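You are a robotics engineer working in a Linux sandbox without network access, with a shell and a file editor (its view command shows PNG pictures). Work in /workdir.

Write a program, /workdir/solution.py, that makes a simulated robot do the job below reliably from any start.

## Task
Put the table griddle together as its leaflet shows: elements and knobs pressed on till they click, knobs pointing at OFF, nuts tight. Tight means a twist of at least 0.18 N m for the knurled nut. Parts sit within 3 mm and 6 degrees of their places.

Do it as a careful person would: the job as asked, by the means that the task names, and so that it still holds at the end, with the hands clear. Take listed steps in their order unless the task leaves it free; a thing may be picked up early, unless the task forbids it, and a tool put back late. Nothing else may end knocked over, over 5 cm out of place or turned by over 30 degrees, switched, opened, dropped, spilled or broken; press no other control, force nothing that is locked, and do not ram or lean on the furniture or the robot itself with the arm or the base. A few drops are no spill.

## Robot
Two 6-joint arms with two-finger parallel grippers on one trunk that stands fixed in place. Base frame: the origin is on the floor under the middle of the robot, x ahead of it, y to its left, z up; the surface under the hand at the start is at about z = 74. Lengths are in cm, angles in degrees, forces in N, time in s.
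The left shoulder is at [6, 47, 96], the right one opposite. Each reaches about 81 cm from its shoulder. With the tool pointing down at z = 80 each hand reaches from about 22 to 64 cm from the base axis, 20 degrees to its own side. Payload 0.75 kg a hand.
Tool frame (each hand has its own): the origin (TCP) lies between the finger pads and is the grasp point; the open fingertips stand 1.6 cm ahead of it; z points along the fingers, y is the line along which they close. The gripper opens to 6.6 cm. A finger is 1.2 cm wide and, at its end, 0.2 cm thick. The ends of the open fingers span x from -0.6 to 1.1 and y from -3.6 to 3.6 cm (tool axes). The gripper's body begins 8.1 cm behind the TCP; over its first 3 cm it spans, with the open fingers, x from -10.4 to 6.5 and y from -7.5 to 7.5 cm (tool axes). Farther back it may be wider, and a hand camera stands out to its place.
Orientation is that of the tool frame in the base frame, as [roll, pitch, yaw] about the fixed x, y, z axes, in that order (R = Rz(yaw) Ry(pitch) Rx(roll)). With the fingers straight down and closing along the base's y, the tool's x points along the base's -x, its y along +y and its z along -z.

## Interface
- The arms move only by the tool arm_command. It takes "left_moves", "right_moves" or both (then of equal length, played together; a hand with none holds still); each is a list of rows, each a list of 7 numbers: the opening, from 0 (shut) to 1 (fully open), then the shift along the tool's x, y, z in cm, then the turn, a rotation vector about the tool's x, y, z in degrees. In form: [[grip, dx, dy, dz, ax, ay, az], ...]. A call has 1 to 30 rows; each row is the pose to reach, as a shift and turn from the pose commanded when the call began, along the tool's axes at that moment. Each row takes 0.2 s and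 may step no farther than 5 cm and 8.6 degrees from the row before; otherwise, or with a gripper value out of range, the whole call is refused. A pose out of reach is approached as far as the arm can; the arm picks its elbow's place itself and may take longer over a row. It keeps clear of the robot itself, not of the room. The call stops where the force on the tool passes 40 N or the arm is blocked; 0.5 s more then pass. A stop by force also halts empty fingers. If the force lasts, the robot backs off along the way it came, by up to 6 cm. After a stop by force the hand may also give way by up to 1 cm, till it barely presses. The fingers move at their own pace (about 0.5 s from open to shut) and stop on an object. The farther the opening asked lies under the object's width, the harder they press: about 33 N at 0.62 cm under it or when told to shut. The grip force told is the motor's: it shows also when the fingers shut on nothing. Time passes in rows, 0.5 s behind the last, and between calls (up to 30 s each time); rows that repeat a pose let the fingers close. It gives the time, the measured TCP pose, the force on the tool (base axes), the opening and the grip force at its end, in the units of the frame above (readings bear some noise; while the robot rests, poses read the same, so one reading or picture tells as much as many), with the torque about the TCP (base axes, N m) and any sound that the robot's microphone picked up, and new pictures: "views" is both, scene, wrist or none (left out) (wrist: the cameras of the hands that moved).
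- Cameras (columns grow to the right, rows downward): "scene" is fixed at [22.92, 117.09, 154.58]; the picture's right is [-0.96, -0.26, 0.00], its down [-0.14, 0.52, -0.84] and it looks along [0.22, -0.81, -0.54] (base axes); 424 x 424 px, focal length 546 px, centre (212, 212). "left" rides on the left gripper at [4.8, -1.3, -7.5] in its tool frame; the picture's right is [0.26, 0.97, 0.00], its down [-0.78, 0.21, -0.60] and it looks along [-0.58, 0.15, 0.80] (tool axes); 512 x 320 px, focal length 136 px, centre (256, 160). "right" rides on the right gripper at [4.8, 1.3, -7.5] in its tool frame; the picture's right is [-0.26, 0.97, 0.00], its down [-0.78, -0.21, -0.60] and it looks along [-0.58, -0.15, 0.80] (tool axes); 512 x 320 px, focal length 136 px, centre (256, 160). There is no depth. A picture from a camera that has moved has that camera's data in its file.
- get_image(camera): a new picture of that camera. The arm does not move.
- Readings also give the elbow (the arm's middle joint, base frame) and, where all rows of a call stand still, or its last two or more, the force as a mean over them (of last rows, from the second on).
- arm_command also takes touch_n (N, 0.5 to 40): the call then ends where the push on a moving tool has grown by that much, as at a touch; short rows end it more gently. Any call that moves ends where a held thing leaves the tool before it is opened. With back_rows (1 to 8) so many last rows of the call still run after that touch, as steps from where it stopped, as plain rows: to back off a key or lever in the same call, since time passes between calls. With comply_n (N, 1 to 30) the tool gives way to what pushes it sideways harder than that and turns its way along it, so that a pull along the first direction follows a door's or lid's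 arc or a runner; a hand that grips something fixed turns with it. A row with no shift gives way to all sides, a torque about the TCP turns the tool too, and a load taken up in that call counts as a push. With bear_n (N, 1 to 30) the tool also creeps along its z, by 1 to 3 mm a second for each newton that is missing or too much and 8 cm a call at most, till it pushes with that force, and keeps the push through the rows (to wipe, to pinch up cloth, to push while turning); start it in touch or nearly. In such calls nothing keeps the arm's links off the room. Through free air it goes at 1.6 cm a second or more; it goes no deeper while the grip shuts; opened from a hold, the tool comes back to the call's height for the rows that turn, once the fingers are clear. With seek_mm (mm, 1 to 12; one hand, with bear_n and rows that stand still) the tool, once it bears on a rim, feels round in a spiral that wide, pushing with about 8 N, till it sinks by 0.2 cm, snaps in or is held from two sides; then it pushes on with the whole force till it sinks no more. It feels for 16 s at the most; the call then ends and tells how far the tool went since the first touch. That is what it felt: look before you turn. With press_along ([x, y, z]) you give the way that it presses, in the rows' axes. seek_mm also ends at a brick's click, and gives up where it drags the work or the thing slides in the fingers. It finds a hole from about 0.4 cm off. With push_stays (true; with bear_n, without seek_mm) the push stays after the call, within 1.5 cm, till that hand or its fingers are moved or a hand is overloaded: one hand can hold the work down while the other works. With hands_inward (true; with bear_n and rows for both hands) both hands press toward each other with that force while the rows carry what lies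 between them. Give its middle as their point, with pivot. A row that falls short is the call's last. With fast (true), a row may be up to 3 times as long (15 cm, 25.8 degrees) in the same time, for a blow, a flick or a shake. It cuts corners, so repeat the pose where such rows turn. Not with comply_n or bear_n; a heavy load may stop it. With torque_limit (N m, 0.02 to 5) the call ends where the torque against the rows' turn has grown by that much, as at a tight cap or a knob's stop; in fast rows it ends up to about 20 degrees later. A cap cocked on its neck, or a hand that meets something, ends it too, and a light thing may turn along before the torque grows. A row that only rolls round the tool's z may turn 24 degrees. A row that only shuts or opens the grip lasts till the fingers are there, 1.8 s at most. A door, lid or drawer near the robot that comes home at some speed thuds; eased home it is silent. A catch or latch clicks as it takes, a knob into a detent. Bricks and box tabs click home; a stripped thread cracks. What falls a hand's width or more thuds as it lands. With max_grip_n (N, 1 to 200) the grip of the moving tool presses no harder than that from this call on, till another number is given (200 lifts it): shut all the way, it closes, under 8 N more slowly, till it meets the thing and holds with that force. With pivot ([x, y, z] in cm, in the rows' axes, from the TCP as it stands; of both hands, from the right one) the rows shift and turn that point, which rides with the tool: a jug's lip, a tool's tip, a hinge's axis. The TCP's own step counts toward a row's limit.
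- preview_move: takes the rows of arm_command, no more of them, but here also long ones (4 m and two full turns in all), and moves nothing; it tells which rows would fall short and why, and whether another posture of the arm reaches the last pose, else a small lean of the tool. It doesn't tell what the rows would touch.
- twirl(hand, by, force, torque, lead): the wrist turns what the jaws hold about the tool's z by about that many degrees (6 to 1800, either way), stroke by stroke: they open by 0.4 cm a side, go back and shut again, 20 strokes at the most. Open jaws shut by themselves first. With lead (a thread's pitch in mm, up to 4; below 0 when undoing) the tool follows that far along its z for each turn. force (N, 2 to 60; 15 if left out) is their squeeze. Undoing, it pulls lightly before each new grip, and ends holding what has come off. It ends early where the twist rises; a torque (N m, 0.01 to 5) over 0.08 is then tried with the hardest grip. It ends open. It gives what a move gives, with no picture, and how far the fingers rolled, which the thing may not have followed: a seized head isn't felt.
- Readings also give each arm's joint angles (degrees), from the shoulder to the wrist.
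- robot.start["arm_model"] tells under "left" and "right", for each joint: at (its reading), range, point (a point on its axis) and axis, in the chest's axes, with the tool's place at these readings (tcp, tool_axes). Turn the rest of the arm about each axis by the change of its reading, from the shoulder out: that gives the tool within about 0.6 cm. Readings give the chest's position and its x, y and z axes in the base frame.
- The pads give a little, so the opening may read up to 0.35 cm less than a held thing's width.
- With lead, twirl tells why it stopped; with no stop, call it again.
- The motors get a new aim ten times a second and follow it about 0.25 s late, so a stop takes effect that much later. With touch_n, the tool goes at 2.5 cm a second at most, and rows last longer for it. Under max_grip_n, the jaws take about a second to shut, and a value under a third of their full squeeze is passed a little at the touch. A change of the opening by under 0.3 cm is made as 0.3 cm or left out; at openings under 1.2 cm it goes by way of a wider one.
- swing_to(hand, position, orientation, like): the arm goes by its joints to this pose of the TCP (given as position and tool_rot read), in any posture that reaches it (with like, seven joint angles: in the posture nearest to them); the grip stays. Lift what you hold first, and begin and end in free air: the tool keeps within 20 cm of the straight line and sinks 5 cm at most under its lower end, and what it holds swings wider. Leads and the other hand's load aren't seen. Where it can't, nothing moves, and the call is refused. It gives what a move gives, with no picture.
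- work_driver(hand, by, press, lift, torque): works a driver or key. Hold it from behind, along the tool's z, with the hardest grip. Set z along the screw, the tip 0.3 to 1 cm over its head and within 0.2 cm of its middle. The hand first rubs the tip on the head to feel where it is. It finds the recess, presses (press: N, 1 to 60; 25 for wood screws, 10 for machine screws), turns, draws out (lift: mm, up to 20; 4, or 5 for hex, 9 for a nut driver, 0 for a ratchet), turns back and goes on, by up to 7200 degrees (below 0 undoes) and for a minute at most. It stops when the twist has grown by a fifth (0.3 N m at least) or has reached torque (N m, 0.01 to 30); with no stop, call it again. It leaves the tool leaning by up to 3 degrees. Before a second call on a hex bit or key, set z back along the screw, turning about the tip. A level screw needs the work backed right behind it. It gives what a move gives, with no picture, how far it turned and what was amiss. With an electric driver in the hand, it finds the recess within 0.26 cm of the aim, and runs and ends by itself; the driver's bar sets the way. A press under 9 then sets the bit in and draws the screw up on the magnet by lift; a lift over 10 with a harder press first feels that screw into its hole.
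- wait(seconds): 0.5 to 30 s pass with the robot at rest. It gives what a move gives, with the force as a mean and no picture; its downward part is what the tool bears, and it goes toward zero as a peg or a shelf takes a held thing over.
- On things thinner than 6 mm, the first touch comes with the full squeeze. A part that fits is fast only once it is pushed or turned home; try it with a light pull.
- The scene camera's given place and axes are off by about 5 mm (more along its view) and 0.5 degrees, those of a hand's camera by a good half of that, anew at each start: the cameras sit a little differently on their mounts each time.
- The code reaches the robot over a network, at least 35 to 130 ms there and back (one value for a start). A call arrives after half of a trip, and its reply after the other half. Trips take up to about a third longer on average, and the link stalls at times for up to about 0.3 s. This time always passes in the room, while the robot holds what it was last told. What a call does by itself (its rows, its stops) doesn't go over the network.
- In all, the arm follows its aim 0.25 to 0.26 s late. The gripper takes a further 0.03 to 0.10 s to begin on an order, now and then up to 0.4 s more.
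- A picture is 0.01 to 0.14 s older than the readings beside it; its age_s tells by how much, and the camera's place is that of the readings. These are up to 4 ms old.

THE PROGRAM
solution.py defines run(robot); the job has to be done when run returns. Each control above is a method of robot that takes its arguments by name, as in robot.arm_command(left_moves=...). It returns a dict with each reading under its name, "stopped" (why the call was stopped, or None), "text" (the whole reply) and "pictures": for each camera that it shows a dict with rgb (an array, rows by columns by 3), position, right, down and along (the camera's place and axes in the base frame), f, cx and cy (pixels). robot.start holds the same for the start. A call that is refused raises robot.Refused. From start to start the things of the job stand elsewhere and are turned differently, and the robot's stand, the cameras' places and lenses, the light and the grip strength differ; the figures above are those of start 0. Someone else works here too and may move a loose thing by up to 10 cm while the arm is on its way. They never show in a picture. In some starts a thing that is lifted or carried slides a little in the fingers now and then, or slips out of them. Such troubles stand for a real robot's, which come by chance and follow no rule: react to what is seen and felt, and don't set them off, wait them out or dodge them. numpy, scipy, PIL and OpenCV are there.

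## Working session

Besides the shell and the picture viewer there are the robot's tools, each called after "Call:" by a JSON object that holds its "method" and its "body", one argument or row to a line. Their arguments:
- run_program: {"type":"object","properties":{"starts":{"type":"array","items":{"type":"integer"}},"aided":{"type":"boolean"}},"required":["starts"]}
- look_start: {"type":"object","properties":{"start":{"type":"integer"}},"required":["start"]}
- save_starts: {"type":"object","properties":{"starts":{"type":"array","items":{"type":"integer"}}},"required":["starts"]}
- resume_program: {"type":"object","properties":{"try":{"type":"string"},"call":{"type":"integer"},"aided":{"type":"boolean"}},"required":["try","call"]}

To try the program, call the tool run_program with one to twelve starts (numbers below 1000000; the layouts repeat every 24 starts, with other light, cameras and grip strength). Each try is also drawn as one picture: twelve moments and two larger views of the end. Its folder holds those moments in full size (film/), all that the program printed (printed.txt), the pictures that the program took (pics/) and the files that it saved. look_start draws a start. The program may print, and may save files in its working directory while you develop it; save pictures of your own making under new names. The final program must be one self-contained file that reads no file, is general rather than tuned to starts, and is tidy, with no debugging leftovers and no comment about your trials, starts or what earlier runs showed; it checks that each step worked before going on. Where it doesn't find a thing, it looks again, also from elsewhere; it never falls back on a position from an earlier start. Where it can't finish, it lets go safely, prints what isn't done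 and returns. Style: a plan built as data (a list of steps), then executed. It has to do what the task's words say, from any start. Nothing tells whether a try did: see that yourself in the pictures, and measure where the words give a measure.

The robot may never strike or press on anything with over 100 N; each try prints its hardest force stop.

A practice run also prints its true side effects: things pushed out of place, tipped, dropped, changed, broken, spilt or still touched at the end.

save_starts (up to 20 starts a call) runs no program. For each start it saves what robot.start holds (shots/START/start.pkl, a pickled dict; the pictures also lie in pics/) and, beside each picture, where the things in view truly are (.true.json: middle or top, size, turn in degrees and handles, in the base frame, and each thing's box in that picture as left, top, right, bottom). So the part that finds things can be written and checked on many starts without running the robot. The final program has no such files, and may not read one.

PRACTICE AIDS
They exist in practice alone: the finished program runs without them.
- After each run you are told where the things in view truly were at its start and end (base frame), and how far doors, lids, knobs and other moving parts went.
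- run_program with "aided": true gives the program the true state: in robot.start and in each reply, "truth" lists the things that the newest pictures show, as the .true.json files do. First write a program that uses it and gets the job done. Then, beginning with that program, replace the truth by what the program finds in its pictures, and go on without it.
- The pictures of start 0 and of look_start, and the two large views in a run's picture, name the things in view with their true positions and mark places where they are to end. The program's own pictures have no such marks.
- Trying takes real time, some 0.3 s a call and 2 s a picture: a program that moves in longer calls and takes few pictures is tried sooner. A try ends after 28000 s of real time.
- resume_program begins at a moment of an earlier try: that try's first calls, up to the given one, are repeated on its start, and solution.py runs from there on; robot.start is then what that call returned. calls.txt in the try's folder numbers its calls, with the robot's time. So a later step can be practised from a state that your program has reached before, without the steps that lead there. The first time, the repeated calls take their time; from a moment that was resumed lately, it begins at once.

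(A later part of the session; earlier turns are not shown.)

```bash
cd /workdir/dev; cat src/c_parts.py src/d_vision.py
```

```text
# --------------------------------------------------------------------------------------
# The griddle's parts. Each has its origin under its middle; the base's y runs to its rear.
# --------------------------------------------------------------------------------------

TABLE = 74.0
DECK, LEDGE, WELL, BRACKET, GROOVE, SOCKET, FLOOR = 5.8, 5.2, 5.1, 4.4, 4.4, 3.4, 2.25
BAY, MIDDLE, STUD = 6.305, 2.05, 16.0
SPINDLES = ((2.1, -7.55), (-3.7, -7.55), (-9.5, -7.55))


def base_shape():
    shape = Shape(step=0.3)
    shape.rect(-14.1, 14.1, -9.85, 9.85, DECK)
    shape.rect(-14.1, 14.1, -9.85, 9.85, 1.6, BRIGHT)
    shape.rect(-12.6, 12.6, -4.255, 8.35, DECK)
    shape.rect(-12.6, 12.6, -3.65, 6.745, FLOOR, weight=0.5)
    shape.rect(-12.58, 12.58, 8.93, 9.28, DECK, DARK)
    shape.rect(7.31, 12.67, -8.845, -5.245, DECK)
    shape.rect(7.31, 12.67, -8.845, -5.245, WELL, weight=0.5)
    for solid in ((-14.1, 14.1, -9.85, 9.85, 1.6, FLOOR), (-14.1, 14.1, -9.85, -4.255, 1.6, WELL),
                  (-14.1, 7.31, -9.85, -4.255, 1.6, DECK), (6, 14.1, -9.85, -8.845, 1.6, DECK),
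                  (6, 14.1, -5.245, -4.255, 1.6, DECK), (12.67, 14.1, -9.85, -4.255, 1.6, DECK),
                  (-14.1, 14.1, 8.35, 9.85, 1.6, DECK), (-14.1, 14.1, 6.745, 9.85, 1.6, LEDGE),
                  (-14.1, 14.1, -4.8, -3.65, 1.6, LEDGE), (-0.107, 0.107, -4.255, 8.35, 1.6, 5.74)):
        shape.solid(*solid)
    for y in (-3.65, 6.745):
        shape.line((-12.6, y, LEDGE), (12.6, y, LEDGE))
    for side in (-1, 1):
        bay = side * BAY
        shape.solid(side * 12.6, side * 14.1, -5.0, 9.85, 1.6, DECK)
        shape.line((side * 0.107, -4.255, 5.74), (side * 0.107, 8.35, 5.74))
        shape.rect(*sorted((side * 13.17, side * 13.54)), -4.02, 8.12, DECK, DARK)
        shape.rect(bay - 3.65, bay + 3.65, -2.5, -0.68, 2.8, weight=0.3)
        shape.rect(bay - 3.83, bay + 3.83, -2.69, -0.49, 2.8, weight=0.3)
        shape.box(bay - 1.88, bay + 1.88, 4.06, 6.23, FLOOR, SOCKET)
        shape.rect(bay - 0.35, bay + 0.35, 7.2, 7.9, LEDGE, DARK, 2)
        for end in (-1, 1):
            shape.cylinder(bay + end * 0.9, 5.155, 0.23, SOCKET, 4.05, DARK, 0.6, 1)
            shape.cylinder(side * STUD, MIDDLE + end * 3.2, 0.29, BRACKET, 5.1, weight=0.5)
        shape.cylinder(side * STUD, MIDDLE, 0.3, BRACKET, 6.9, weight=0.5)
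        shape.solid(side * 14.1, side * 17.55, -2.7, 6.8, 4.1, BRACKET)
        shape.line((side * 17.55, -2.7, BRACKET), (side * 17.55, 6.8, BRACKET))
        for y in (-2.7, 6.8):
            shape.line((side * 14.1, y, BRACKET), (side * 17.55, y, BRACKET))
    for x, y in SPINDLES:
        shape.ring(x, y, 5.9, 0.915, DARK, 2)
        shape.rect(x - 0.13, x + 0.13, -5.7, -5.2, DECK, DARK)
        shape.cylinder(x, y, 0.3, DECK, 6.78, weight=0.5)
    return shape


def slab_shape(x, y, height, tone=EITHER, holes=(), hole_tone=EITHER, step=0.25):
    shape = Shape(tone, step)
    shape.box(-x, x, -y, y, 0, height, foot=1 if tone else 0.5)
    for hole in holes:
        shape.ring(0, hole, height, 0.345, hole_tone, 1.5)
    return shape


def plate_shape(ribbed):
    shape = slab_shape(6.145, 6.225, 0.58, DARK, (5.52,), step=0.3)
    shape.box(-1.68, 1.68, -5.98, -5.4, 0.58, 2.6)
    for x in np.arange(-4, 5) * 1.263 if ribbed else ():
        shape.tube((x, -4.2, 0.66), (x, 4.2, 0.66), 0.08, weight=0.1)
    return shape


def element_shape():
    """The origin is under the middle of the plug."""
    shape = slab_shape(1.8, 0.98, 1.47, DARK, step=0.3)
    corners = np.array([(1.305, -0.98), (1.305, -2.016), (4.016, -2.016), (4.016, -8.043),
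                        (1.406, -8.043), (1.406, -3.824), (0, -3.824)])
    path = [corners[0]]
    for a, b, c, radius in zip(corners, corners[1:], corners[2:], (0.54,) + 4 * (0.854,)):
        path += [b + radius * (unit(a - b) * (1 - np.sin(angle)) + unit(c - b) * (1 - np.cos(angle)))
                 for angle in np.linspace(0, np.pi / 2, 4)]
    for side in (-1, 1):
        shape.ring(side * 0.9, 0, 1.47, 0.274)
        for a, b in zip(path, path[1:] + [corners[-1]]):
            shape.tube((side * a[0], a[1], 0.317), (side * b[0], b[1], 0.317), 0.3, DARK, 0.6)
        for a, b in zip(corners, corners[1:]):
            grow = 0.2 - 0.6 * np.abs(unit(b - a))
            low, high = np.minimum(a, b) - grow, np.maximum(a, b) + grow
            shape.solid(side * low[0], side * high[0], low[1], high[1], 0.12, 0.52)
    return shape


def pin_shape():
    shape = Shape(step=0.15)
    shape.cylinder(0, 0, 0.78, 1.85, 3.07, foot=1)
    shape.cylinder(0, 0, 0.27, 0.1, 1.85, weight=0.4)
    return shape


def nut_shape():
    shape = Shape(step=0.2)
    shape.cylinder(0, 0, 1.27, 0, 1.3)
    shape.ring(0, 0, 1.3, 0.304, DARK, 2)
    return shape


def guard_shape(half):
    shape = Shape(step=0.3)
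    shape.solid(-half, half, -0.13, 0.13, 0, 6.2)
    for side in (-1, 1):
        ends = np.array([(side * (half - 0.8), side * 0.135, 6.2),
                         (side * (0.8 - half), side * 0.135, 6.2)])
        shape.line(*ends, BRIGHT)
        shape.line(*(ends * (1, 1, 0)))
        for x in (-half, half):
            shape.line((x, side * 0.135, 0.3), (x, side * 0.135, 5.4))
    return shape


def cup_shape():
    shape = slab_shape(2.6, 1.7, 2.8, DARK, step=0.2)
    shape.rect(-2.34, 2.34, -1.44, 1.44, 2.8)
    return shape


def knob_shape():
    """The pointer lies along y."""
    shape = Shape(DARK, 0.2)
    shape.cylinder(0, 0, 1.7, 0, 0.9, foot=1)
    shape.box(-0.45, 0.45, -1.565, 1.565, 0.9, 2.33)
    shape.rect(-0.157, 0.157, 0.27, 1.47, 2.4, BRIGHT, 2)
    return shape


RACK_SLOTS = (("long guard", 0.0, 1.6), ("short guard", -7.7, -1.6), ("short guard", 7.7, -1.6))


def rack_shape():
    """The wooden rack, with the top edges of the guards that stand in it."""
    shape = slab_shape(14.33, 2.98, 2.03, step=0.4)
    for name, x, y in RACK_SLOTS:
        half = 11.7 if name == "long guard" else 5.2
        shape.tube((x - half, y, 6.75), (x + half, y, 6.75), 0.14, BRIGHT, 0.5)
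    return shape


def leaflet_shape():
    """The stand that holds the leaflet; it leans back along x."""
    shape = Shape(step=1.0)
    corners = [(0, -21, 0), (15, -21, 26), (15, 21, 26), (0, 21, 0)]
    for k in range(4):
        shape.line(corners[k - 1], corners[k])
    for x in range(0, 15, 3):
        shape.solid(x + 0.2, x + 3.2, -20.8, 20.8, 0, (x + 0.1) * 26 / 15)
    return shape


def table_shape():
    """The table's front edge and left end, from the corner where they meet."""
    shape = Shape(step=1.0)
    shape.line((0, 0, 0), (0, -80, 0))
    shape.line((50, 0, 0), (0, 0, 0))
    return shape
# --------------------------------------------------------------------------------------
# Vision: fitting shapes to the edges in a picture.
# --------------------------------------------------------------------------------------

DIRECTIONS = 16
EDGE_LEVEL = 4.0


def sample(image, pixels):
    """Bilinear samples at pixel positions of shape (rows, columns, 2)."""
    return cv2.remap(image, (pixels - 0.5).astype(np.float32), None, cv2.INTER_LINEAR,
                     borderMode=cv2.BORDER_REPLICATE)


def restored(rgb):
    """A picture brought to a standard brightness and, as far as it goes, sharpness."""
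    grey = rgb.mean(axis=2)
    soft = cv2.GaussianBlur(grey, (0, 0), 1.5)
    slope, soft_slope = (np.hypot(*np.gradient(image)) + 1e-3 for image in (grey, soft))
    edges = cv2.Canny(soft.astype(np.uint8), 20, 40) > 0
    if edges.sum() < 100:
        return rgb
    edges &= soft_slope >= np.percentile(soft_slope[edges], 75)
    variance = 1.5 ** 2 / max(np.median(slope[edges] / soft_slope[edges]) ** 2 - 1, 1.0)
    passed = np.exp(-2 * np.pi ** 2 * max(variance - 0.5, 0) * np.fft.fftfreq(15) ** 2)
    passed = np.outer(passed, passed)
    kernel = np.fft.fftshift(np.fft.ifft2(passed / (passed ** 2 + 0.03)).real)
    gain = np.clip(150 / np.percentile(grey, 75), 0.9, 1.8)
    return np.maximum(cv2.filter2D(rgb, -1, gain * kernel / kernel.sum()), 0)


class Picture:
    """A camera picture, with its camera's pose as read and maps of its edges."""

    def __init__(self, data):
        self.rgb = restored(np.asarray(data["rgb"], np.float32))
        self.focal, self.centre = float(data["f"]), np.array([data["cx"], data["cy"]], float)
        self.size = np.array(self.rgb.shape[1::-1])
        self.pose = shift(*data["position"])
        axes = np.array([data["right"], data["down"], data["along"]]).T
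        self.pose[:3, :3] = Rotation.from_matrix(axes).as_matrix()
        self.covered = np.zeros(self.rgb.shape[:2], bool)
        self.maps = {}

    def project(self, points):
        """Pixel positions of points in the camera's frame."""
        return points[..., :2] / np.maximum(points[..., 2:], 0.1) * self.focal + self.centre

    def rays(self, pixels):
        plane = (np.asarray(pixels, float) - self.centre) / self.focal
        return np.concatenate([plane, np.ones_like(plane[..., :1])], axis=-1)

    def shows(self, pixels, border=3):
        inside = ((pixels > border) & (pixels < self.size - border)).all(axis=-1)
        index = np.clip(pixels, 0, self.size - 1).astype(int)
        return inside & ~self.covered[index[..., 1], index[..., 0]]

    def thin_edges(self):
        """Rows, columns, strengths (0 to 1) and gradient directions of the edge pixels."""
        if "thin" not in self.maps:
            smooth = cv2.GaussianBlur(self.rgb, (0, 0), 0.6)
            dx, dy = (cv2.Sobel(smooth, cv2.CV_32F, *order).astype(np.int16)
                      for order in ((1, 0), (0, 1)))
            rows, cols = np.nonzero((cv2.Canny(dx, dy, 14, 20, L2gradient=True) > 0)
                                    & ~self.covered)
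            dx, dy = dx[rows, cols] / 8, dy[rows, cols] / 8
            pick = np.arange(len(rows)), np.argmax(dx * dx + dy * dy, axis=1)
            size = np.hypot(dx[pick], dy[pick]) - 1.2
            self.maps["thin"] = rows, cols, size / (size + EDGE_LEVEL), np.arctan2(dy, dx)[pick]
        return self.maps["thin"]

    def forget(self):
        """Frees the memory that the edge maps take."""
        self.maps = {key: value for key, value in self.maps.items() if key == "thin"}

    def edge_map(self, cell):
        """Edge strength by direction, first signed and then unsigned, in square cells."""
        if cell not in self.maps:
            rows, cols, strength, angle = self.thin_edges()
            width, height = -(-self.size // cell)
            nearest = np.round(angle / (2 * np.pi) * DIRECTIONS).astype(int)
            stack = np.zeros((DIRECTIONS * 3 // 2, height, width), np.float32)
            for way in (nearest - 1, nearest, nearest + 1):
                match = np.cos(angle - way * 2 * np.pi / DIRECTIONS) ** 8
                np.add.at(stack, (way % DIRECTIONS, rows // cell, cols // cell),
                          strength * match * 2.5 / cell)
            for way in range(DIRECTIONS):
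                stack[way] = np.minimum(cv2.GaussianBlur(stack[way], (5, 5), 1.0), 0.9)
            half = DIRECTIONS // 2
            stack[DIRECTIONS:] = np.maximum(stack[:half], stack[half:DIRECTIONS])
            stack = (stack * 255).astype(np.uint8)
            unknown = self.covered[::cell, ::cell].copy()
            unknown[[0, -1]] = unknown[:, [0, -1]] = True
            stack[:, unknown] = 50
            self.maps[cell] = stack
        return self.maps[cell]


class Outline:
    """The edges of a shape as a picture should show them, at a pose in the camera's frame."""

    def __init__(self, picture, shape, pose, others=(), tone=None, border=3):
        self.picture = picture
        seen = shape.seen_from(inverse(pose)[:3, 3], shape.tone if tone is None else tone)
        ahead = carry(pose, seen[0])
        keep = (ahead[:, 2] > 1.5) & picture.shows(picture.project(ahead), border)
        for other, other_pose in others:
            back = inverse(other_pose)
            keep[keep] = ~other.hides(back[:3, 3], carry(back, ahead[keep]), 0.12)
        self.share = seen[3][keep].sum() / max(seen[3].sum(), 1e-9)
        self.points, self.tangents, self.tones, self.weights = (a[keep] for a in seen)
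        self.place(pose)

    def place(self, pose):
        """Sets pixels, their normals and how they move with a twist in the shape's frame."""
        rot, ahead = pose[:3, :3], carry(pose, self.points)
        depth = np.maximum(ahead[:, 2], 0.5)[:, None, None]
        slope = (rot[:2] - ahead[:, :2, None] / depth * rot[2]) * self.picture.focal / depth
        along = unit(np.einsum("nij,nj->ni", slope, self.tangents))
        self.pixels = self.picture.project(ahead)
        self.normals = np.c_[along[:, 1], -along[:, 0]]
        self.motion = np.concatenate([slope, np.cross(self.points[:, None], slope) * RAD], axis=2)

    def channels(self):
        angle = np.arctan2(self.normals[:, 1], self.normals[:, 0]) + np.pi * (self.tones < 0)
        way = np.round(angle / (2 * np.pi) * DIRECTIONS).astype(np.int32) % DIRECTIONS
        return np.where(self.tones == EITHER, DIRECTIONS + way % (DIRECTIONS // 2), way)

    def scores(self, twists, cell, most=220):
        """How well the outline lies on edges after each of many small twists."""
        pick = np.linspace(0, len(self.points) - 1, min(most, len(self.points))).astype(int)
        stack = self.picture.edge_map(cell)
        index = self.channels()[pick]
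        for axis in (1, 0):
            length = stack.shape[2 - axis]
            place = twists.astype(np.float32) @ (self.motion[pick, axis].T / cell).astype(np.float32)
            place += (self.pixels[pick, axis] / cell).astype(np.float32)
            index = index * length + np.clip(place, 0, length - 1).astype(np.int32)
        weights = self.weights[pick] / self.weights[pick].sum() / 255
        return np.einsum("ij,j->i", stack.ravel().take(index), weights.astype(np.float32))

    def nearest_edges(self, width):
        """For each sample, the offset in pixels to the best edge near it, and its strength."""
        steps = np.arange(-np.ceil(2 * width) - 1.5, np.ceil(2 * width) + 1.6, 0.5)
        line = self.pixels[:, None] + steps[:, None] * self.normals[:, None]
        aside = (self.normals[:, ::-1] * (0.9, -0.9))[:, None]
        profile = sum(sample(self.picture.rgb, line + k * aside) for k in (-1, 0, 1)) / 3
        slope = profile[:, 2:] - profile[:, :-2]
        tones = self.tones[:, None, None].astype(np.float32)
        slope = np.where(tones == EITHER, slope, np.maximum(slope * tones, 0))
        size = np.sqrt(np.einsum("ijk,ijk->ij", slope, slope) / 3)
        before, peak, after = size[:, :-2], size[:, 1:-1], size[:, 2:]
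        real = (peak >= before) & (peak > after) & (peak > 0.3 * size.max(axis=1)[:, None])
        offsets = steps[2:-2] + 0.25 * (before - after) / np.minimum(before + after - 2 * peak, -1e-6)
        strength = np.maximum(peak - 1.2, 0) * real
        strength = strength / (strength + EDGE_LEVEL) * np.exp(-0.5 * (offsets / width) ** 2)
        pick = np.arange(len(size)), strength.argmax(axis=1)
        return np.where(strength[pick] > 0, offsets[pick], 0), strength[pick]


@dataclass
class Fit:
    """A shape's pose in the camera's frame, and how well the picture bears it out."""
    pose: np.ndarray
    covariance: np.ndarray
    quality: float = 0.0
    share: float = 0.0
    count: int = 0
    surprise: float = 0.0
    information: np.ndarray = None


def search(outline, covariance, rng, count=1500):
    """Twists within the covariance that lay the outline on edges, the best first."""
    root = np.linalg.cholesky(covariance + 1e-9 * np.eye(6))
    motion = outline.motion.reshape(-1, 6) @ root
    gain, axes = np.linalg.eigh(motion.T @ motion / len(outline.points))
    gain, root = np.sqrt(np.maximum(gain, 1e-6)), root @ axes
    cells = [cell for cell in (4, 4, 2, 2, 1) if cell == 1 or gain[-1] > 1.2 * cell] + [1]
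    guesses = rng.normal(size=(2 * count, 6)) * np.clip(gain / cells[0], 0.4, 1.2)
    guesses[0] = 0
    for cell in cells:
        scores = outline.scores(guesses @ root.T, cell) - 0.004 * (guesses ** 2).sum(axis=1)
        ranked = guesses[np.argsort(-scores)[:250]]
        _, first = np.unique(np.round(ranked * gain / (2.0 * cell)) @ 31.0 ** np.arange(6),
                             return_index=True)
        best = ranked[np.sort(first)[:30]]
        noise = rng.normal(size=(count, 6)) * np.minimum(0.5 * cell / gain, 0.6)
        guesses = np.vstack([best, best[(rng.random(count) ** 2 * len(best)).astype(int)] + noise])
    chosen = [best[0]]
    for guess in best[1:12]:
        if min(norm((guess - other) * gain) for other in chosen) > 2.0:
            chosen.append(guess)
    return np.array(chosen[:3]) @ root.T


def refine(outline, pose, expected, covariance, widths=(1.6, 1.2, 0.9, 0.7, 0.7)):
    """Least squares on the nearest edges, held to the expected pose by its covariance."""
    if len(outline.points) < 8:
        return Fit(expected, covariance)
    prior = np.linalg.inv(covariance + 1e-9 * np.eye(6))
    noise = 0.4 ** 2 * (1 + len(outline.points) / 60)
    for width in widths:
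        outline.place(pose)
        offsets, strength = outline.nearest_edges(width)
        slope = np.einsum("ni,nij->nj", outline.normals, outline.motion)
        weighted = slope.T * (strength * outline.weights / noise)
        information = weighted @ slope
        away = to_twist(inverse(expected) @ pose)
        step = np.linalg.solve(information + prior, weighted @ offsets - prior @ away)
        pose = pose @ from_twist(step)
    return Fit(pose, np.linalg.inv(information + prior),
               float(np.average(strength, weights=outline.weights)), outline.share,
               len(offsets), float(np.sqrt(away @ prior @ away)), information)


def locate(picture, shape, expected, covariance, others=(), tone=None):
    """Fits a shape near its expected pose. Others are (shape, pose) pairs that may hide it."""
    outline = Outline(picture, shape, expected, others, tone)
    if len(outline.points) < 8:
        return Fit(expected, covariance)
    fits = []
    for twist in search(outline, covariance, np.random.default_rng(0)):
        pose = expected @ from_twist(twist)
        fits.append(refine(Outline(picture, shape, pose, others, tone), pose, expected, covariance))
    return max(fits, key=lambda fit: fit.quality - 0.003 * fit.surprise ** 2)


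def tint(picture, shape, pose):
    """How much brighter, redder and less blue a thing is than what lies around it."""
    if shape.cylinders:
        x, y, radius, z0, z1 = shape.cylinders[0]
        low, high = np.array([x - radius, y - radius, z0]), np.array([x + radius, y + radius, z1])
    else:
        low, high = shape.boxes[0]
    parts = np.array(list(itertools.product((0.3, 0.43, 0.57, 0.7), (0.3, 0.5, 0.7), (0.9,))))
    inner = picture.project(carry(pose, low + parts * (high - low)))
    outer = cv2.convexHull(picture.project(carry(pose, shape.samples[:, :3])).astype(np.float32))[:, 0]
    outer = outer + 5 * unit(outer - inner.mean(axis=0))
    colours = [np.median(sample(picture.rgb, pixels[None, picture.shows(pixels)])[0], axis=0)
               if picture.shows(pixels).any() else np.zeros(3) for pixels in (inner, outer)]
    red, green, blue = np.log((colours[0] + 8) / (colours[1] + 8))
    return np.array([green, red - green, green - blue])


class TopView:
    """The edges in some pictures, laid onto level planes over the table, to search for things."""

    def __init__(self, pictures, cell=0.4, low=(14, -66), high=(100, 66)):
        self.pictures, self.cell, self.low = pictures, cell, np.array(low, float)
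        axes = [np.arange(a, b, cell) for a, b in zip(low, high)]
        self.grid = np.stack(np.meshgrid(*axes, [TABLE], indexing="ij"), axis=-1)[:, :, 0]
        self.layers = {}

    @staticmethod
    def sharpness(picture, points):
        """A weight that grows with the pixels that a level patch takes up."""
        ahead = carry(inverse(picture.pose), points)
        density = picture.focal ** 2 * (picture.pose[2, 3] - points[..., 2]) / ahead[..., 2] ** 3
        pixels = picture.project(ahead)
        return np.clip(density, 0, 60) ** 2 * (picture.shows(pixels) & (ahead[..., 2] > 1))

    def layer(self, height):
        """Edge strength by the way along the edge, first bright side left, then either side."""
        if height not in self.layers:
            size = self.grid.shape[:2]
            stack = np.zeros((DIRECTIONS * 3 // 2, *size), np.float32)
            total = sum(self.sharpness(p, self.grid[::2, ::2] + height * UP) for p in self.pictures)
            total = cv2.resize(total.astype(np.float32), size[::-1]) + 1
            for picture in self.pictures:
                rows, cols, strength, angle = picture.thin_edges()
                pixels = np.c_[cols, rows] + 0.5
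                rays = picture.rays([pixels, pixels + np.c_[-np.sin(angle), np.cos(angle)]])
                rays = rays @ picture.pose[:3, :3].T
                drop = TABLE + height - picture.pose[2, 3]
                points, ends = picture.pose[:3, 3] + rays * drop / np.minimum(rays[..., 2:], -0.01)
                cells = np.round((points[:, :2] - self.low) / self.cell).astype(int)
                keep = ((cells >= 0) & (cells < size)).all(axis=1)
                along = (ends - points)[keep]
                amount = (strength[keep] * self.sharpness(picture, points[keep])
                          * np.linalg.norm(along, axis=1) * 2.5 / self.cell)
                angle = np.arctan2(along[:, 1], along[:, 0])
                nearest = np.round(angle / (2 * np.pi) * DIRECTIONS).astype(int)
                for way in (nearest - 1, nearest, nearest + 1):
                    match = np.cos(angle - way * 2 * np.pi / DIRECTIONS) ** 8
                    np.add.at(stack, (way % DIRECTIONS, *cells[keep].T), amount * match)
            for way in range(DIRECTIONS):
                stack[way] = np.minimum(cv2.GaussianBlur(stack[way], (5, 5), 1.0) / total, 0.9)
            half = DIRECTIONS // 2
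            stack[DIRECTIONS:] = np.maximum(stack[:half], stack[half:DIRECTIONS])
            for plane in stack:
                plane -= np.minimum(0.8 * cv2.blur(plane, (11, 11)), plane)
            self.layers[height] = (stack * 255).astype(np.uint8)
        return self.layers[height]

    def scores(self, shape, posture, most=70):
        """How well a shape, turned and raised by the posture, matches at each cell."""
        eye = carry(inverse(posture), 1e3 * UP)
        points, tangents, tones, weights = shape.seen_from(eye, shape.tone)
        points, tangents = carry(posture, points), tangents @ posture[:3, :3].T
        weights = np.cumsum(weights * (np.abs(tangents[:, 2]) < 0.5))
        size, total = self.grid.shape[:2], np.zeros(self.grid.shape[:2], np.uint16)
        for k in np.searchsorted(weights, (np.arange(most) + 0.5) / most * weights[-1]):
            angle = np.arctan2(tangents[k, 1], tangents[k, 0]) + np.pi * (tones[k] < 0)
            way = round(angle / (2 * np.pi) * DIRECTIONS) % DIRECTIONS
            way = DIRECTIONS + way % (DIRECTIONS // 2) if tones[k] == EITHER else way
            steps = np.round(points[k, :2] / self.cell).astype(int)
            source, target = (tuple(slice(max(s, 0), max(n + min(s, 0), 0))
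                                    for s, n in zip(sign * steps, size)) for sign in (1, -1))
            total[target] += self.layer(round(points[k, 2] / 0.65) * 0.65)[way][source]
        return total / (255 * most)

    def guesses(self, shape, span, posture=np.eye(4)):
        """Likely poses of a shape that is turned by half the span at most, the best first."""
        radius = np.linalg.norm(carry(posture, shape.samples[:, :3])[:, :2], axis=1).max()
        turns = int(span * RAD * radius / (1.8 * self.cell)) + 1
        yaws = (np.arange(turns) - turns // 2) * span / turns
        scores = np.array([self.scores(shape, turn(z=yaw) @ posture) for yaw in yaws], np.float32)
        best, choice = scores.max(axis=0), scores.argmax(axis=0)
        peaks = np.argwhere((best == cv2.dilate(best, np.ones((7, 7)))) & (best > 0.08))
        for cell in sorted(map(tuple, peaks), key=lambda cell: -best[cell]):
            yield flat_pose(*self.grid[cell], yaws[choice[cell]]) @ posture, best[cell]
```

```bash
cd /workdir/dev; cat src/e_kinematics.py src/f_arm.py
```

```text
# --------------------------------------------------------------------------------------
# Kinematics. The joints are waist, shoulder, elbow, forearm roll, wrist and hand roll.
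# --------------------------------------------------------------------------------------

HANDS = ("left", "right")
SHOULDERS = {"left": np.array([6.0, 47.0, 96.0]), "right": np.array([6.0, -47.0, 96.0])}
UPPER_ARM, FOREARM, HAND_LENGTH = np.array([5.955, 0.0, 30.0]), 30.0, 19.975
LINKS = np.array([0 * UP, 0 * UP, UPPER_ARM, FOREARM * UP, 0 * UP, HAND_LENGTH * UP])
AXES = (2, 1, 1, 2, 1, 2)
JOINT_LOW = np.array([-120.0, -60.0, 22.0, -100.0, 8.0, -172.0])
JOINT_HIGH = np.array([120.0, 69.3, 150.0, 100.0, 122.0, 172.0])


def joint_frames(hand, joints):
    """The frames of the six joints; the last is that of the tool."""
    frames, pose = [], shift(*SHOULDERS[hand])
    for link, axis, angle in zip(LINKS, AXES, joints):
        pose = pose @ from_twist(np.r_[link, np.eye(3)[axis] * angle])
        frames.append(pose)
    return frames


def tool_pose(hand, joints):
    return joint_frames(hand, joints)[-1]


def jacobian(hand, joints):
    """The tool's twist, in its own frame, for one degree of each joint."""
    frames = joint_frames(hand, joints)
    back = inverse(frames[-1])
    return np.array([adjoint(back @ frame)[:, 3 + axis] for frame, axis in zip(frames, AXES)]).T


def joints_for(hand, poses):
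    """Joint angles, elbow up, for one tool pose or many. Too far off, the arm is straight."""
    wrist = poses[..., :3, 3] - HAND_LENGTH * poses[..., :3, 2] - SHOULDERS[hand]
    x, y, z = np.moveaxis(wrist, -1, 0)
    upper, crook = norm(UPPER_ARM), np.arctan2(UPPER_ARM[0], UPPER_ARM[2])
    span = np.clip(np.linalg.norm(wrist, axis=-1), 1.0, upper + FOREARM - 1e-6)
    waist = np.arctan2(y, x)
    shoulder = (np.arctan2(np.hypot(x, y), z) - crook
                - np.arccos((upper ** 2 + span ** 2 - FOREARM ** 2) / (2 * upper * span)))
    elbow = crook + np.arccos((span ** 2 - upper ** 2 - FOREARM ** 2) / (2 * upper * FOREARM))
    x, y, z = np.moveaxis(poses[..., :3, :3], (-2, -1), (0, 1))
    x, y = np.cos(waist) * x + np.sin(waist) * y, np.cos(waist) * y - np.sin(waist) * x
    cos, sin = np.cos(shoulder + elbow), np.sin(shoulder + elbow)
    x, z = cos * x - sin * z, cos * z + sin * x
    return np.stack([waist, shoulder, elbow, np.arctan2(y[2], x[2]),
                     np.arccos(np.clip(z[2], -1, 1)), np.arctan2(z[1], -z[0])], axis=-1) / RAD


def joint_margin(joints):
    """How many degrees the joints stay inside their working ranges."""
    return np.minimum(joints - JOINT_LOW, JOINT_HIGH - joints).min(axis=-1)


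@dataclass
class Calibration:
    """What an arm's joint readings are off by, and where its camera sits on the tool."""
    hand: str
    mount: np.ndarray
    offsets: np.ndarray = field(default_factory=lambda: np.zeros(6))

    def camera(self, joints):
        return tool_pose(self.hand, joints + self.offsets) @ self.mount


def calibrate(calibrations, sightings, landmarks):
    """Fits joint offsets and the poses of landmarks on the table to what the cameras saw.

    A sighting is (hand, joint readings, landmark number, fit). Returns each one's misfit.
    """
    size = 12 + 3 * len(landmarks)
    prior = np.r_[np.tile([2.0, 1.0, 1.0, 4.0, 2.0, 3.0], 2) ** -2, np.full(size - 12, 1e-6)]
    wobble = spread(0.05, 0.05, 0.05, 0.2, 0.2, 0.2)
    for tolerance in (50, 20, 8, 4, 3, 3):
        normal, pull, misfits = np.diag(prior), np.zeros(size), []
        pull[:12] = -prior[:12] * np.concatenate([calibrations[hand].offsets for hand in HANDS])
        for hand, joints, number, fit in sightings:
            known, column = calibrations[hand], 6 * HANDS.index(hand)
            error = to_twist(inverse(known.camera(joints)) @ landmarks[number] @ inverse(fit.pose))
            slope = np.zeros((6, size))
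            slope[:, column:column + 6] = (adjoint(inverse(known.mount))
                                           @ jacobian(hand, joints + known.offsets))
            slope[:, 12 + 3 * number:15 + 3 * number] = -adjoint(fit.pose)[:, [0, 1, 5]]
            unsure = np.linalg.inv(fit.information + 1e-3 * np.eye(6))
            weight = np.linalg.inv(moved_spread(fit.pose, unsure) + wobble)
            misfits.append(np.sqrt(error @ weight @ error))
            weight /= 1 + (misfits[-1] / tolerance) ** 4
            normal += slope.T @ weight @ slope
            pull += slope.T @ weight @ error
        step = np.linalg.solve(normal, pull)
        for hand, change in zip(HANDS, step[:12].reshape(2, 6)):
            calibrations[hand].offsets = calibrations[hand].offsets + change
        for number, (x, y, yaw) in enumerate(step[12:].reshape(-1, 3)):
            landmarks[number] = landmarks[number] @ flat_pose(x, y, 0, yaw)
    return np.array(misfits)
# --------------------------------------------------------------------------------------
# The arms. Poses are where the tool truly is; aims are the joint angles it is told.
# --------------------------------------------------------------------------------------

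ROW_CM, ROW_DEGREES, ROWS_PER_CALL = 4.8, 8.3, 30
STIFFNESS = np.array([75.0, 460.0, 395.0, 135.0, 65.0, 18.0])  # N cm for each degree

# Friction leaves each joint about this far from its aim after it moved up or down its range.
LAGS = np.array([(-0.13, 0.4, 0.2, -0.12, -0.16, -0.13), (0.13, 1.9, 0.7, 0.17, 0.36, 0.13)])
RUN_UP = np.array([0.3, 0.0, 0.6, 0.4, 0.3, 0.4])


class Trouble(Exception):
    """A step did not work out as planned."""


class Arm:
    def __init__(self, robot, hand):
        self.robot, self.hand = robot, hand
        self.side = 1 if hand == "left" else -1
        self.lags = LAGS.copy()
        self.opening = OPEN
        self.load = self.held = self.origin = None
        self.read(robot.start)
        self.aim, self.aim_known = self.joints, False
        picture = Picture(robot.start["pictures"][hand])
        self.known = Calibration(hand, inverse(tool_pose(hand, self.joints)) @ picture.pose)

    def read(self, reply):
        pose = shift(*reply[self.hand + "_position"])
        pose[:3, :3] = Rotation.from_euler("xyz", reply[self.hand + "_tool_rot"], True).as_matrix()
        self.joints = joints_for(self.hand, pose)
        self.width = reply[self.hand + "_grip_width"]
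        self.text = reply["text"]
        self.force = np.array(reply[self.hand + "_contact_force"])  #D

    @property
    def pose(self):
        return tool_pose(self.hand, self.joints + self.known.offsets)

    def joints_at(self, poses):
        return joints_for(self.hand, poses) - self.known.offsets

    def margin(self, poses):
        return joint_margin(self.joints_at(poses))

    def picture(self, masked=True):
        picture = Picture(self.robot.get_image(camera=self.hand)["pictures"][self.hand])
        picture.hand, picture.joints = self.hand, self.joints
        picture.pose = self.known.camera(self.joints)
        if masked:
            picture.covered = finger_mask(picture, self.known.mount, self.width)
        picture.n = self.robot._n  #D
        return picture

    def lose_aim(self):
        """Rows count from the last aim. After a stop, that is only known roughly."""
        self.aim = np.clip(self.joints - self.lags.mean(axis=0), JOINT_LOW, JOINT_HIGH)
        self.aim_known = False

    def fix_aim(self):
        """In free air, sets the aim anew."""
        if not self.aim_known:
            pose = tool_pose(self.hand, self.aim)
            like = np.insert(self.aim * (-self.side, 1, 1, -self.side, 1, -self.side), 2, 0)
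            angles = Rotation.from_matrix(pose[:3, :3]).as_euler("xyz", degrees=True)
            self.read(self.robot.swing_to(hand=self.hand, position=pose[:3, 3].tolist(),
                                          orientation=angles.tolist(), like=like.tolist()))
            self.aim_known = True

    def line(self, start, end, speed):
        """Joint readings, a row apart, that take the tool straight from one to another."""
        first, last = tool_pose(self.hand, start), tool_pose(self.hand, end)
        swing = norm((jacobian(self.hand, (start + end) / 2) @ (end - start))[3:])
        rows = int(max(norm((last - first)[:3, 3]) / (0.2 * speed), swing / 7.5)) + 1
        steps = np.r_[0.4, np.ones(rows - 1), 0.5, 0.15] if rows > 2 else np.ones(rows)
        path = []
        for part in np.cumsum(steps) / steps.sum():
            between = start + part * (end - start)
            pose = tool_pose(self.hand, between)
            pose[:3, 3] = (first + part * (last - first))[:3, 3]
            joints = between + wrap(joints_for(self.hand, pose) - between)
            path.append(np.clip(joints, JOINT_LOW, JOINT_HIGH))
        return path

    def aims_for(self, path, least=0.02):
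        """The aims that draw the joints along a path in spite of their friction."""
        aims, aim, reached = [], self.aim, self.joints
        for joints in path:
            moves = np.abs(joints - reached) > least
            aim = np.where(moves, joints - np.where(joints > reached, *self.lags), aim)
            reached = np.where(moves, joints, reached)
            aims.append(aim)
        return aims

    def track(self, *poses, speed=20.0):
        """The aims that go straight from pose to pose through free air."""
        path = [self.joints]
        for pose in poses:
            path += self.line(path[-1], self.joints_at(pose), speed)
        return self.aims_for(path[1:] + path[-1:])

    def move(self, *poses, speed=20.0, opening=None):
        self.play(self.track(*poses, speed=speed), opening)

    def play(self, aims, opening=None):
        if opening is not None:
            self.opening = min(opening, OPEN)
        play_together({self: aims})

    def grip(self, opening):
        self.play([self.aim] * 2, opening)

    def slopes(self, point):
        """How a point of the tool shifts, and the tool turns, for one degree of each joint."""
        slopes = adjoint(shift(*-point)) @ jacobian(self.hand, self.joints + self.known.offsets)
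        return np.kron(np.eye(2), self.pose[:3, :3]) @ slopes

    def error(self, pose, point):
        """The shift of a point of the tool, and the turn, that would take it to a pose."""
        now = self.pose
        return np.r_[carry(pose, point) - carry(now, point), to_twist(pose @ inverse(now))[3:]]

    def strain(self, force, point=BITE):
        """How far the aims must lie beyond the joints to put a force on a point of the tool."""
        return self.slopes(point)[:3].T @ force / RAD / STIFFNESS

    def downward(self, point):
        """The joint steps that lower a point of the tool by one cm while the elbow rests."""
        slopes = self.slopes(point) * np.c_[[1, 1, 1, 0.02, 0.02, 0.1]] * (1, 1, 0, 1, 1, 1)
        return -np.linalg.pinv(slopes, 1e-5)[:, 2]

    def approach(self, pose, point=BITE, clear=0.0, beyond=0.0):
        """Comes down on a pose precisely: every joint takes a run-up and slows down.

        Over the last clear cm the way is straight down. Beyond is for feeling what lies there.
        """
        goal, down = self.joints_at(pose), self.downward(point)
        ways = np.where(down < -0.02, -1, 1)
        path = [self.joints - down * max(clear + 0.6 + self.error(pose, point)[2], 0)]
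        for left in (1, 1, 0.65, 0.4, 0.2, 0.07, 0):
            path.append(goal - down * (clear + 0.7 * left) - ways * RUN_UP * left)
        for left in np.linspace(1, 0, int(np.ceil((clear + beyond) / 0.22)) + 1)[1:]:
            path.append(goal + down * (beyond - (clear + beyond) * left ** 1.4))
        self.play(self.aims_for(path, 1e-6))
        if not beyond:
            slot = (ways < 0) * 1, range(6)
            self.lags[slot] += 0.35 * np.clip(self.joints - self.aim - self.lags[slot], -0.6, 0.6)
        note(3, "approach", self.error(pose, point), "lag", self.joints - self.aim, "F", self.force)  #D

    def ramp(self, steps, rows):
        """Moves the aims on by some steps, evenly."""
        self.play(list(np.linspace(self.aim, self.aim + steps, rows + 1)[1:]))


def play_together(tracks):
    """Sends aims for one arm or both. Rows too long for one step are split."""
    arms, rows = list(tracks), [np.array([arm.aim for arm in tracks])]
    for row in range(max(map(len, tracks.values()))):
        ahead = [np.array([track[min(row, len(track) - 1)] for track in tracks.values()])]
        while ahead:
            steps = [to_twist(inverse(tool_pose(arm.hand, old)) @ tool_pose(arm.hand, new))
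                     for arm, old, new in zip(arms, rows[-1], ahead[-1])]
            if all(norm(step[:3]) < ROW_CM and norm(step[3:]) < ROW_DEGREES for step in steps):
                rows.append(ahead.pop())
            else:
                ahead.append((rows[-1] + ahead[-1]) / 2)
    for first in range(1, len(rows), ROWS_PER_CALL):
        batch, moves = np.array(rows[first:first + ROWS_PER_CALL]), {}
        for arm, aims in zip(arms, np.swapaxes(batch, 0, 1)):
            back, grip = inverse(tool_pose(arm.hand, arm.aim)), arm.opening / OPEN
            moves[arm.hand + "_moves"] = [
                np.r_[grip, to_twist(back @ tool_pose(arm.hand, aim))].tolist() for aim in aims]
        reply = arms[0].robot.arm_command(**moves)
        for arm, aim in zip(arms, batch[-1]):
            arm.read(reply)
            arm.aim = aim
            if reply["stopped"] or f"{arm.hand} hand out of reach" in reply["text"]:
                arm.lose_aim()
        if reply["stopped"]:
            raise Trouble(f"the arm stopped ({reply['stopped']})")
```

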